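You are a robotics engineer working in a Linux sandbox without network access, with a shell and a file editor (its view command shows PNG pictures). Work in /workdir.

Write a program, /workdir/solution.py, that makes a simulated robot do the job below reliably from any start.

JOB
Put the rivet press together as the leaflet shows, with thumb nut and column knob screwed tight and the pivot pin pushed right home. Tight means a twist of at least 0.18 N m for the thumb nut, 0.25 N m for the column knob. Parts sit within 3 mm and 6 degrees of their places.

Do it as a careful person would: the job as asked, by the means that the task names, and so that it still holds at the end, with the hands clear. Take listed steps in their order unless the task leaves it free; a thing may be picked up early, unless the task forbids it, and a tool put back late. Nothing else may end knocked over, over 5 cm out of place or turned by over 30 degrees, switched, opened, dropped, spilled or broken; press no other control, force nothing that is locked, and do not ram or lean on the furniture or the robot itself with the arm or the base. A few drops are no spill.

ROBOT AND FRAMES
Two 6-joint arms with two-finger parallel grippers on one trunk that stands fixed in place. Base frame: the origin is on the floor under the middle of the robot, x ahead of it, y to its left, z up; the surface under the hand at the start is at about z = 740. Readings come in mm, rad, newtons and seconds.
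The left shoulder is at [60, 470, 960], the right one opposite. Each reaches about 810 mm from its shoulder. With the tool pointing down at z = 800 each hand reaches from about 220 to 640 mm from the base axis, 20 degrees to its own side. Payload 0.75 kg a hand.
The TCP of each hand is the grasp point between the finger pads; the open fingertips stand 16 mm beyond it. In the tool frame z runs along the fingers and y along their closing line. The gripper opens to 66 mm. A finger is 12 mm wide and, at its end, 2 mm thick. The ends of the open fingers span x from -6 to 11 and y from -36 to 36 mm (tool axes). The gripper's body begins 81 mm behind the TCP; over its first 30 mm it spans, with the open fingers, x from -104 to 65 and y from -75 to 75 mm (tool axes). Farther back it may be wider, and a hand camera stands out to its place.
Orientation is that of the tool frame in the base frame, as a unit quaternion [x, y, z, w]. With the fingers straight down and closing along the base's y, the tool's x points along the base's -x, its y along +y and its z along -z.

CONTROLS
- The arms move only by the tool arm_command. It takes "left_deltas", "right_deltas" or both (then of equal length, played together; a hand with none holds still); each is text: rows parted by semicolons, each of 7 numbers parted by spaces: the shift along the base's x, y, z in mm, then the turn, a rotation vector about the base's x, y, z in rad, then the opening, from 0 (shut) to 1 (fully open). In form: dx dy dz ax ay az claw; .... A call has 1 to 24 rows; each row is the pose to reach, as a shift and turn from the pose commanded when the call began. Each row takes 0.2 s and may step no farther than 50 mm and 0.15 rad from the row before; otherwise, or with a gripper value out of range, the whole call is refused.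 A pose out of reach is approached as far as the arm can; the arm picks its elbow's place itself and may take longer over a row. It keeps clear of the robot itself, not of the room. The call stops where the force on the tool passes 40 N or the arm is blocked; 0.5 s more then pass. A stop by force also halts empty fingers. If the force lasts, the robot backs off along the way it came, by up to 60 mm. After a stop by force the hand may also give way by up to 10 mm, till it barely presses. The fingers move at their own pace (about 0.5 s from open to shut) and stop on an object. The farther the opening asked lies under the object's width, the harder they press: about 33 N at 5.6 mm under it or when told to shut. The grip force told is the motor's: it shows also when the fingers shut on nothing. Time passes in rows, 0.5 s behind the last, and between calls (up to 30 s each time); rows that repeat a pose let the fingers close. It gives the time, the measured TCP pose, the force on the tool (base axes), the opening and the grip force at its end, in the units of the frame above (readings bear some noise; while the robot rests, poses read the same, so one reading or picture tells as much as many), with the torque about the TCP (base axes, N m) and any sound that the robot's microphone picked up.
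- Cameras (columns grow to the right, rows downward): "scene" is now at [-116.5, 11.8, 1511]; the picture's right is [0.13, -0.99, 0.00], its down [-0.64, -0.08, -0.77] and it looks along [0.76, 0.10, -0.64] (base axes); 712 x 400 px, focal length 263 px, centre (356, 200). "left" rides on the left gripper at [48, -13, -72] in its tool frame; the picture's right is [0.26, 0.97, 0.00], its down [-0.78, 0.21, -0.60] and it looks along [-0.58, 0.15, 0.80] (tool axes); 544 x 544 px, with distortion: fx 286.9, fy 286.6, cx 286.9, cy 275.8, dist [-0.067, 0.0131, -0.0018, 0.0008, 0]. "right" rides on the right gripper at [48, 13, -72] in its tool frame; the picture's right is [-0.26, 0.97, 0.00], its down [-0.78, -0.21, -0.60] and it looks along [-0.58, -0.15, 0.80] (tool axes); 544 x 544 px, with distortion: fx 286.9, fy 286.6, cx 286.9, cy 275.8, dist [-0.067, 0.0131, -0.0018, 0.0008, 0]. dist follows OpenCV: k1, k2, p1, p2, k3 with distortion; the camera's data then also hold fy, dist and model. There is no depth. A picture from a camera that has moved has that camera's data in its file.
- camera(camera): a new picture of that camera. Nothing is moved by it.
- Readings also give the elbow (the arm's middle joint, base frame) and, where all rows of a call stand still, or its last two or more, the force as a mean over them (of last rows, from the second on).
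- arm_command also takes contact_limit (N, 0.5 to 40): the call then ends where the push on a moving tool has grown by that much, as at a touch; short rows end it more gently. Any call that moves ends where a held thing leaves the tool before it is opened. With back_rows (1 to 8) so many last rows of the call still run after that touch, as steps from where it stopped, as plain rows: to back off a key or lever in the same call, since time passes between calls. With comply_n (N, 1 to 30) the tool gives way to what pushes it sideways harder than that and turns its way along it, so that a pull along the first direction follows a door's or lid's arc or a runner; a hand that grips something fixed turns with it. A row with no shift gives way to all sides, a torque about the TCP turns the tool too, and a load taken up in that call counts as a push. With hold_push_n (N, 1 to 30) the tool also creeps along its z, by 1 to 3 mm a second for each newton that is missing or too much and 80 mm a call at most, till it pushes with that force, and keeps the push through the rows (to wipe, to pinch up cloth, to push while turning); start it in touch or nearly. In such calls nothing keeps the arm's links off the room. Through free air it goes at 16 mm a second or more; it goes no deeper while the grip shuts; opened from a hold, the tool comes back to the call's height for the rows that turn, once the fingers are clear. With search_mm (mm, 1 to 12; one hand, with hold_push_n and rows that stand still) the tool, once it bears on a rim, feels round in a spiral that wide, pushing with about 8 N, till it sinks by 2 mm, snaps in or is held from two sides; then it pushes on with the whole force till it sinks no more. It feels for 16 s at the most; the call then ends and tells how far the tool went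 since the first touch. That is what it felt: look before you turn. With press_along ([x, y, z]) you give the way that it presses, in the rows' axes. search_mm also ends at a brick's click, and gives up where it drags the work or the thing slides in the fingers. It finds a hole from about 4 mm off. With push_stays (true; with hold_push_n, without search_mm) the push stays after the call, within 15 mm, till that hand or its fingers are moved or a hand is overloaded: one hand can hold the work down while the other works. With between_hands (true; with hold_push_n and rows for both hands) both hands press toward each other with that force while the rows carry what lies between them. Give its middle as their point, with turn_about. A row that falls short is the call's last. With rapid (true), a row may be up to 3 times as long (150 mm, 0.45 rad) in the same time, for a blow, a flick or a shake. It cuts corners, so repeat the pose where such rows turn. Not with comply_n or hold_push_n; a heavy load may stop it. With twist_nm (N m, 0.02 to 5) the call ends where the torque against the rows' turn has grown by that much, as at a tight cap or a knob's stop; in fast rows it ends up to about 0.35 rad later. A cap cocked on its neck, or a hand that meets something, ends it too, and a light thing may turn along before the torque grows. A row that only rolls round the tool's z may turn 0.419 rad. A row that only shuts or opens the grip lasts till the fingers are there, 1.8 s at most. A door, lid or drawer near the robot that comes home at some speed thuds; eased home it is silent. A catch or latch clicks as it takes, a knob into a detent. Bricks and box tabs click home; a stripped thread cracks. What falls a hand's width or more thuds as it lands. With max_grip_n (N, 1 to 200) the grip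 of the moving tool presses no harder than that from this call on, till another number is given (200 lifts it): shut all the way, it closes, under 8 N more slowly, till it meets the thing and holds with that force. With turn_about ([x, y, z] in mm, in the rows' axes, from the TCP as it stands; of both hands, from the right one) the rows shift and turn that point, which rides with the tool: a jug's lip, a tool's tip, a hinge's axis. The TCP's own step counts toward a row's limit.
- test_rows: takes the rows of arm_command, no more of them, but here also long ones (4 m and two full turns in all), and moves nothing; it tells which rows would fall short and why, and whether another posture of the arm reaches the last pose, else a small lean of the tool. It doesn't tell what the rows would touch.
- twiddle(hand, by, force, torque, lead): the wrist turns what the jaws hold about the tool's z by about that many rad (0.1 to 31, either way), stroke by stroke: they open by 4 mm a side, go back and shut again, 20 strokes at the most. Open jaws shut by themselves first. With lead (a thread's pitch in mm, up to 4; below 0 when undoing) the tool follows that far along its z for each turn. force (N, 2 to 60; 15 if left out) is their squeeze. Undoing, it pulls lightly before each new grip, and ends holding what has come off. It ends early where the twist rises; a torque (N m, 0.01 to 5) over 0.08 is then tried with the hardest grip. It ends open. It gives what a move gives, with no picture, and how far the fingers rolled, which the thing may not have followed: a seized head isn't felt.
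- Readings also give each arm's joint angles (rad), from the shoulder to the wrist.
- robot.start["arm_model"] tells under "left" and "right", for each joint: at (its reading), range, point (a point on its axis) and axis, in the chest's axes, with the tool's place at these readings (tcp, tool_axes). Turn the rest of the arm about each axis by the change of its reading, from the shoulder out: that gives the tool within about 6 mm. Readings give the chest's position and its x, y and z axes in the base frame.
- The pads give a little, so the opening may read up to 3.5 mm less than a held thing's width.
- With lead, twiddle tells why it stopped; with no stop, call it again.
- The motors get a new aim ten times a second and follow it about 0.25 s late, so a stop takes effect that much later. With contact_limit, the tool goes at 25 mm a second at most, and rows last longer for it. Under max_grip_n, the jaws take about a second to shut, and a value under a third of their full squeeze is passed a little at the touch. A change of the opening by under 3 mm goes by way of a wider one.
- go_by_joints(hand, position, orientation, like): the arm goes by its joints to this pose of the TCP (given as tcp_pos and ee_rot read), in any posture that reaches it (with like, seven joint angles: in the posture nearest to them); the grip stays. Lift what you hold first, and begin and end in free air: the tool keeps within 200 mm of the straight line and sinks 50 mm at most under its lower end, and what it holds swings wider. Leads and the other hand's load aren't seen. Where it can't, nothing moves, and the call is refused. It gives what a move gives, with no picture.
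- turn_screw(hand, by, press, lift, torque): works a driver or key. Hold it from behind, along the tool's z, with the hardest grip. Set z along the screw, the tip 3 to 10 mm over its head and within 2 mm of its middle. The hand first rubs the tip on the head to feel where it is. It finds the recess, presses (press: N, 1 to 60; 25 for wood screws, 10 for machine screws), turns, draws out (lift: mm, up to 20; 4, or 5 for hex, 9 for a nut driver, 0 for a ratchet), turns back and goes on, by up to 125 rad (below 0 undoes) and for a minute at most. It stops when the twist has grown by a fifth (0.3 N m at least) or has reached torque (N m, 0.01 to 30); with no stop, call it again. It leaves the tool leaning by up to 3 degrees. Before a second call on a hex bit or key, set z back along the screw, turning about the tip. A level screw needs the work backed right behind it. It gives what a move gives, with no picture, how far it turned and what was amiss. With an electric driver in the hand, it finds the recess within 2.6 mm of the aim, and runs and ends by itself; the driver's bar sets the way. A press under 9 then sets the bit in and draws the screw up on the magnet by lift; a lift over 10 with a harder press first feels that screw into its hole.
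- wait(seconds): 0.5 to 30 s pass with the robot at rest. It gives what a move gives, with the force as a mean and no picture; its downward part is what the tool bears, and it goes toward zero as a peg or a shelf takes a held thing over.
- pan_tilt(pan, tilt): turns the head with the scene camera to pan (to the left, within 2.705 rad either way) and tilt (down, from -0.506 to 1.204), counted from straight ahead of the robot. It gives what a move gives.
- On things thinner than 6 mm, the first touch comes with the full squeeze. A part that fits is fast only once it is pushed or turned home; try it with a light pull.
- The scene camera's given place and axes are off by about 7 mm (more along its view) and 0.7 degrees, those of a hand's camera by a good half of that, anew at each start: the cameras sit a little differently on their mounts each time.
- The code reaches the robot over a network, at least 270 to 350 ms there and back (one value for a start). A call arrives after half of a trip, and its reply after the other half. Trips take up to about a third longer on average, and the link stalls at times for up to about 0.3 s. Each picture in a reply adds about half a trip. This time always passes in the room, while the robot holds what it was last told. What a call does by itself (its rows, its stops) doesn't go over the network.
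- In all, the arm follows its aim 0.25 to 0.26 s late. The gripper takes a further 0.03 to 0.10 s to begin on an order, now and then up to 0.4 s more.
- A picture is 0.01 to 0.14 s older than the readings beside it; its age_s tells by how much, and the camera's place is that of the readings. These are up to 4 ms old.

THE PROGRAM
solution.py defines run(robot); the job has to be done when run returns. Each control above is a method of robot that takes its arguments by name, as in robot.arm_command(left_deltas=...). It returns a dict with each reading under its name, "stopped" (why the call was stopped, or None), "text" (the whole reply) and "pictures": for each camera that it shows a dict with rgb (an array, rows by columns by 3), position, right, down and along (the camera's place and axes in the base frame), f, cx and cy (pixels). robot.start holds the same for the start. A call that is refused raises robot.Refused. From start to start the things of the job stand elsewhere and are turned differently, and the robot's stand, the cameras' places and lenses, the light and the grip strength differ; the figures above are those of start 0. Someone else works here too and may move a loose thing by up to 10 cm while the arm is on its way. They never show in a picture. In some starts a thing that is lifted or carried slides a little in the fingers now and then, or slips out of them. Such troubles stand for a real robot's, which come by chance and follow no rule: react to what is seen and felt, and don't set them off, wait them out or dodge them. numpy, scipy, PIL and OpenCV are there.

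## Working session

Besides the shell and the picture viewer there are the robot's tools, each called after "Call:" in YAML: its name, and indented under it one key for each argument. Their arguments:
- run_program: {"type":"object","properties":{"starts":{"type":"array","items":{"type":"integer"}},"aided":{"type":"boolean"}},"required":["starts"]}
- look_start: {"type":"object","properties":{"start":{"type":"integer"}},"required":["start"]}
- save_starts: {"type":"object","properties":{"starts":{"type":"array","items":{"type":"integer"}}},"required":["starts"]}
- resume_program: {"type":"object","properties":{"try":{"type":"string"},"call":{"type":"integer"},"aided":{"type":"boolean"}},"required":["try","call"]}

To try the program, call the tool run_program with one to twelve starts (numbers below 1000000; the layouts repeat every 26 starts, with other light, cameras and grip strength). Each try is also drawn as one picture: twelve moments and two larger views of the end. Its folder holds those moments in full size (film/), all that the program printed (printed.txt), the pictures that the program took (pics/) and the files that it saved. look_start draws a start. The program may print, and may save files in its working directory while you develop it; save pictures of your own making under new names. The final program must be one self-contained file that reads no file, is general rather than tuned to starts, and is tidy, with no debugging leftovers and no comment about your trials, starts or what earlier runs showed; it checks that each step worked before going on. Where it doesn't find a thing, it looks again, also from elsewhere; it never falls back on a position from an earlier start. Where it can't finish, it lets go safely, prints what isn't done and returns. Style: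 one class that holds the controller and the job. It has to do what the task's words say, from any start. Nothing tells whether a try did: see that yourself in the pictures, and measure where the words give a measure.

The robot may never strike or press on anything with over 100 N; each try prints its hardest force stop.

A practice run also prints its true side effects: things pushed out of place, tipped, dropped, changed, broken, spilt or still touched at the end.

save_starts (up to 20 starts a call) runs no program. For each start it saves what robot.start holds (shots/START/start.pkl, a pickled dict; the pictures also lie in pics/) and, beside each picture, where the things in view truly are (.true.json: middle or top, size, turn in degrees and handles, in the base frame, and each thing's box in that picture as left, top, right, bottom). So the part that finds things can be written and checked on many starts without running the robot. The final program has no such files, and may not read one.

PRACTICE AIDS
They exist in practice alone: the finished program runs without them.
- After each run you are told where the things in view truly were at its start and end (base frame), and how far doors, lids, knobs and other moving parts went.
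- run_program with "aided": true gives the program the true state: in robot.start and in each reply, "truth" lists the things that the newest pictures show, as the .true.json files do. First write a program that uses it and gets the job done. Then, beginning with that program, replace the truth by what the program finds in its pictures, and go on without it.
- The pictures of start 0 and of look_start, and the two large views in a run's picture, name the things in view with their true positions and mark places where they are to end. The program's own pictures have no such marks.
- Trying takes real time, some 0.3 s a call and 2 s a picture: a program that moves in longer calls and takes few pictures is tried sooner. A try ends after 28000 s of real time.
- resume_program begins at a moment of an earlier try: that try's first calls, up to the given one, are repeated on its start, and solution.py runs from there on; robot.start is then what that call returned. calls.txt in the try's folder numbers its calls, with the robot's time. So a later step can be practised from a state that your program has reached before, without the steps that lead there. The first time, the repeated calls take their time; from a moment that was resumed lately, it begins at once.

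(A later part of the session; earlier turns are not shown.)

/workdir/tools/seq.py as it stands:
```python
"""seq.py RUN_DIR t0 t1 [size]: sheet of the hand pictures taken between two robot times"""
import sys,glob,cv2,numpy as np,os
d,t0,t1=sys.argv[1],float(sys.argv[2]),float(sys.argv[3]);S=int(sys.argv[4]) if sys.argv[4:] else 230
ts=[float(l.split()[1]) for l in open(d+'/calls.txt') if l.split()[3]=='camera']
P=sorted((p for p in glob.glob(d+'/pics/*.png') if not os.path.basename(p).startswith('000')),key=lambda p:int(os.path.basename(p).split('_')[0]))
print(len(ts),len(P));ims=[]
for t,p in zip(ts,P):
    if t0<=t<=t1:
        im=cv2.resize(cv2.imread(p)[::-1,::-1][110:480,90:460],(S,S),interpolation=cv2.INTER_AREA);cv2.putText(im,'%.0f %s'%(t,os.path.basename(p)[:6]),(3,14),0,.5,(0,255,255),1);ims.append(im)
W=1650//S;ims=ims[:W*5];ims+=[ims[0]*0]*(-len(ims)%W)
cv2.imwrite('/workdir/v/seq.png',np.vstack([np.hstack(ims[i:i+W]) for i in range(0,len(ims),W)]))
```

View /workdir/v/seq.png

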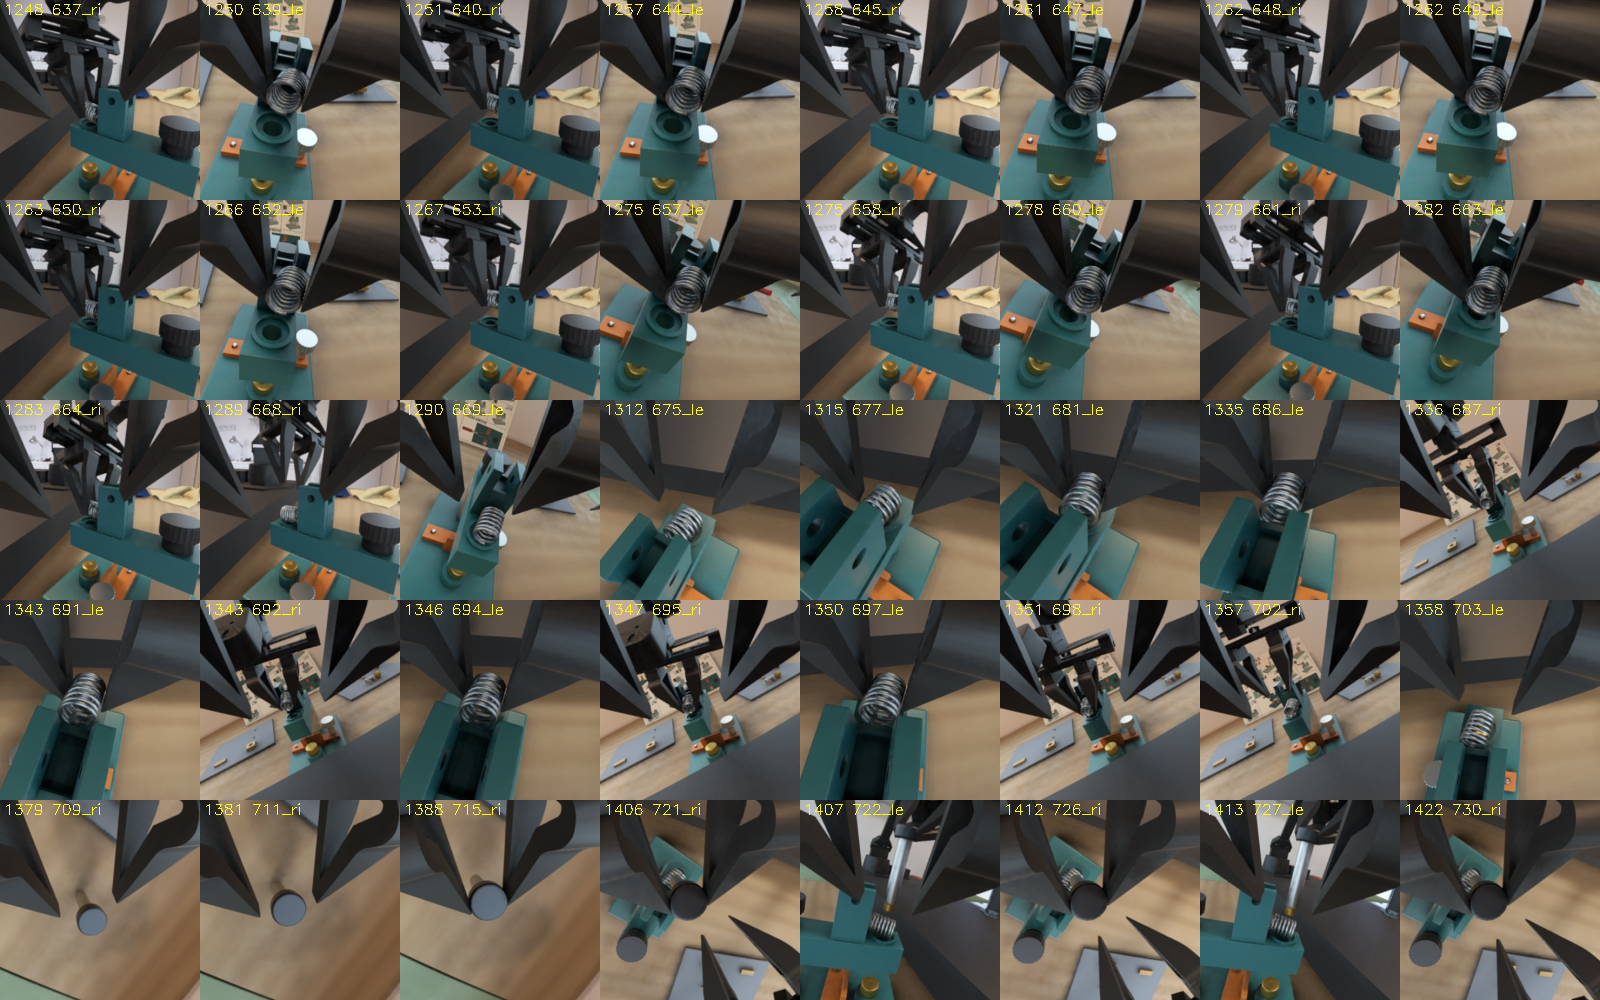

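```bash
cd /workdir; python3 tools/seq.py runs/055_start157 1422 1900 200; grep -n -i "thud\|sound" runs/055_start157/calls.txt | cut -c1-160 | head; head -3 runs/055_start157/calls.txt | cut -c1-200; grep -n -i "spring" solution.py; sed -n 1127,1195p solution.py; sed -n 1905,1946p solution.py
```

```text
865 865
1 5.7 s go_by_joints
2 6.7 s go_by_joints
3 10.0 s arm_command
678:    "spring": shape(2, post(0, 0, (0.5, 26), 21, "steel", 1), post(0, 0, (0.5, 26), 17)),
729:    "spring": part("head", pose((0, -52.5, 32)), [3], 4.1, [((0, 0, 17), EX, 21, 0)], reversible(ROUND, 26.5),
2376:        Loose parts that are on too early come off again. A ram that has sunk too deep shows that its spring is gone.
    def snap(self, hand):
        """A new picture from a hand's camera."""
        view = develop(self.robot.camera(camera=hand.name)["pictures"][hand.name])
        view.hand, view.T, view.readings, view.fits = hand, self.camera(hand), self.readings, {}
        mask_fingers(view, self.tool(hand), hand.gap)
        return view

    def measure(self, view, thing):
        """Corrects hands and things by what the picture shows of one thing; tells whether it was seen."""
        hand, mate = view.hand, self.other(view.hand)
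        for last in (False, True):
            view.T, T = self.camera(hand), self.place(thing)
            view.screens = hand_solids(self.tool(mate), mate.gap)
            H = -lever_arm(T[:3, 3] - view.T[:3, 3]) @ self.sensitivity(hand, self.camera)
            if thing.holder:
                tool = self.tool(thing.holder)
                H += lever_arm(T[:3, 3] - tool[:3, 3]) @ self.sensitivity(thing.holder, self.tool)
            H[:, thing.slots] = np.kron(np.eye(2), tool[:3, :3] if thing.holder else np.eye(3))
            doubt = H @ self.cov @ H.T
            fit = view.fits[thing.name] = fit_pose([view], thing.body, T, doubt, self.standing(thing))
            if fit is None or fit.surprise > 6 or min(fit.match - 0.2, fit.share) < (0.15 if fit.doubt < 6 else 0.3):
                return False
            gain = self.cov @ H.T @ np.linalg.inv(doubt)
            self.correct(gain @ fit.step)
            if last or norm(fit.step[:3]) < 8:
                self.cov -= gain @ (doubt - fit.cov) @ gain.T
                self.cov = (self.cov + self.cov.T) / 2
                view.T = self.camera(hand)
                return True

    def look(self, hand):
        return self.study(self.snap(hand))

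    def sighted(self, hand, thing):
        """A new picture that shows a thing, sought ever farther from where it should be; a held one may be hidden."""
        view = self.look(hand)
        fit = view.fits.get(thing.name)
        if thing.holder and (fit is None or fit.share < 0.15):
            return view
        for times in (2, 5, 10):
            if thing.name in view.seen:
                break
            self.unsettle(thing, times)
            if self.measure(view, thing):
                view.seen.add(thing.name)
        if thing.name not in view.seen:
            if not thing.holder:
                self.forget(thing)
            raise Setback("the " + thing.name + " is not where it should be")
        return view

    def study(self, view):
        """Measures every known thing in a picture, the largest first."""
        sizes, view.T = {}, self.camera(view.hand)
        for thing in self.things.values():
            if thing.T is not None and thing.name != "leaflet":
                T = self.place(thing)
                distance = norm(apply(T, thing.body.middle) - view.T[:3, 3])
                share = in_sight(view, *project(view, apply(T, thing.body.point))).mean()
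                if share > 0.15 and distance < 450:
                    sizes[thing.name] = share * thing.body.radius / distance
        view.seen = {name for name in sorted(sizes, key=sizes.get, reverse=True)
                     if self.measure(view, self.things[name])}
        view.maps = {}
        return view

    # ------------------------------------------------------------ moving

    @staticmethod
        seated = self.station(hand, leg, leg.stop.drop)
        poses = [seated, seated @ pose(-RUN_UP * EZ)] + list(seated @ ROUND[::3] if part.twist else ())
        near = thing.body.point[cdist(thing.body.point, [apply(inverse(leg.turn), part.lead)])[:, 0] < 32]
        self.watch(hand, apply(self.place(thing), near[::len(near) // 40 + 1]), poses)

    def unsettle_press(self, times):
        for name in ["foot"] + self.mounted:
            self.unsettle(self.things[name], times)

    def check_press(self, views):
        """Makes sure that no part put on since the last screwed one is gone, if the pictures should show it plainly."""
        loose = takewhile(lambda name: not PARTS[name].twist, self.mounted[::-1])
        for thing in [self.things[name] for name in loose if not PARTS[name].slack]:
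            fits = [view.fits[thing.name] for view in views if view.fits.get(thing.name)]
            if any(fit.share > 0.5 for fit in fits) and all(fit.match < 0.3 for fit in fits):
                self.unsettle(thing, 1)
                if not (any([self.measure(view, thing) for view in views]) and self.seated(thing)):
                    self.forget(thing)
                    raise Setback("the " + thing.name + " has left its seat")
        if not any(view.seen & {"foot", *self.mounted} for view in views):
            self.sighted(views[-1].hand, self.things["foot"])

    def refit(self, views, thing):
        """Takes a held part to have slipped farther than was allowed for, if the pictures then fit clearly better."""
        T, tool = self.place(thing), self.tool(thing.holder)
        spread = lever_arm(T[:3, 3] - apply(tool, PAD)) @ np.kron(np.eye(2), tool[:3, :3]) * GRIP_DOUBT
        for view in views:
            view.T = self.camera(view.hand)
        near, far = (fit_pose(views, thing.body, T, times ** 2 * spread @ spread.T, self.standing(thing))
                     for times in (0.3, 4))
        if near and far and far.match > near.match + 0.04:
            self.believe(thing, far.T, 4 * far.cov, thing.holder)

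    def review(self, hand, leg, doubt=0.7):
        """Looks at the held part with both cameras; returns its height over its seat."""
        self.unsettle_press(0.25 * doubt)
        views = [self.check_load(hand, doubt), self.look(self.other(hand))]
        self.check_press(views)
        self.refit(views, hand.load)
        return self.misfit(hand.load, leg)[0]

    def centred(self, hand, leg, height):
```

View /workdir/v/seq.png

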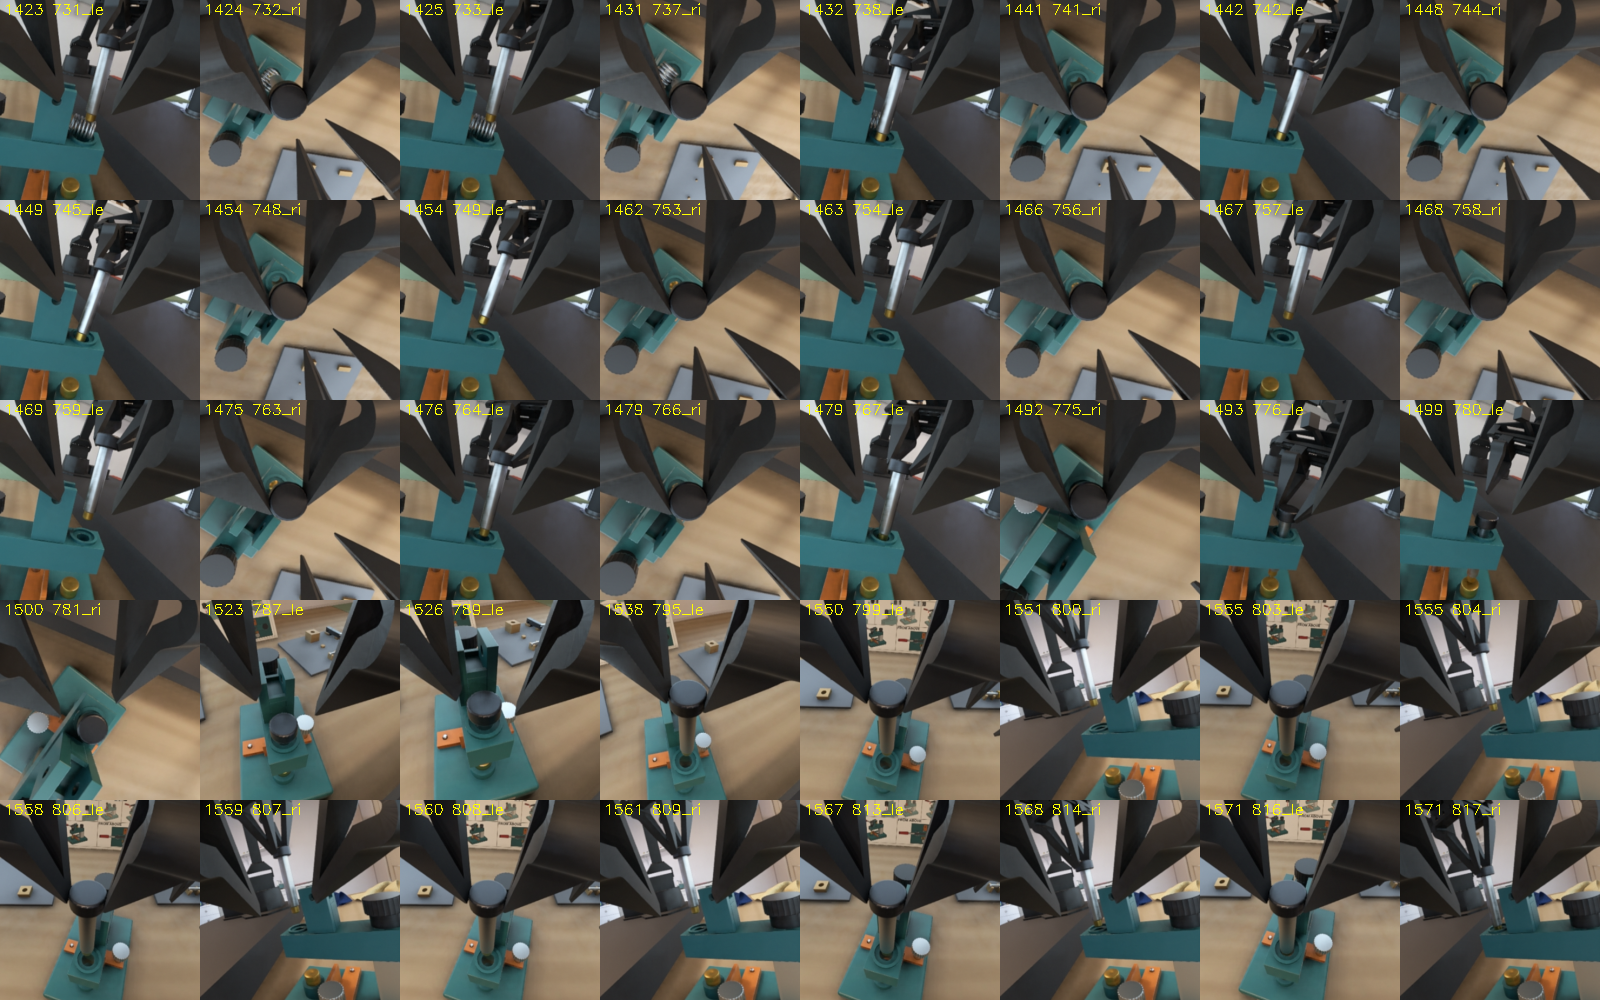

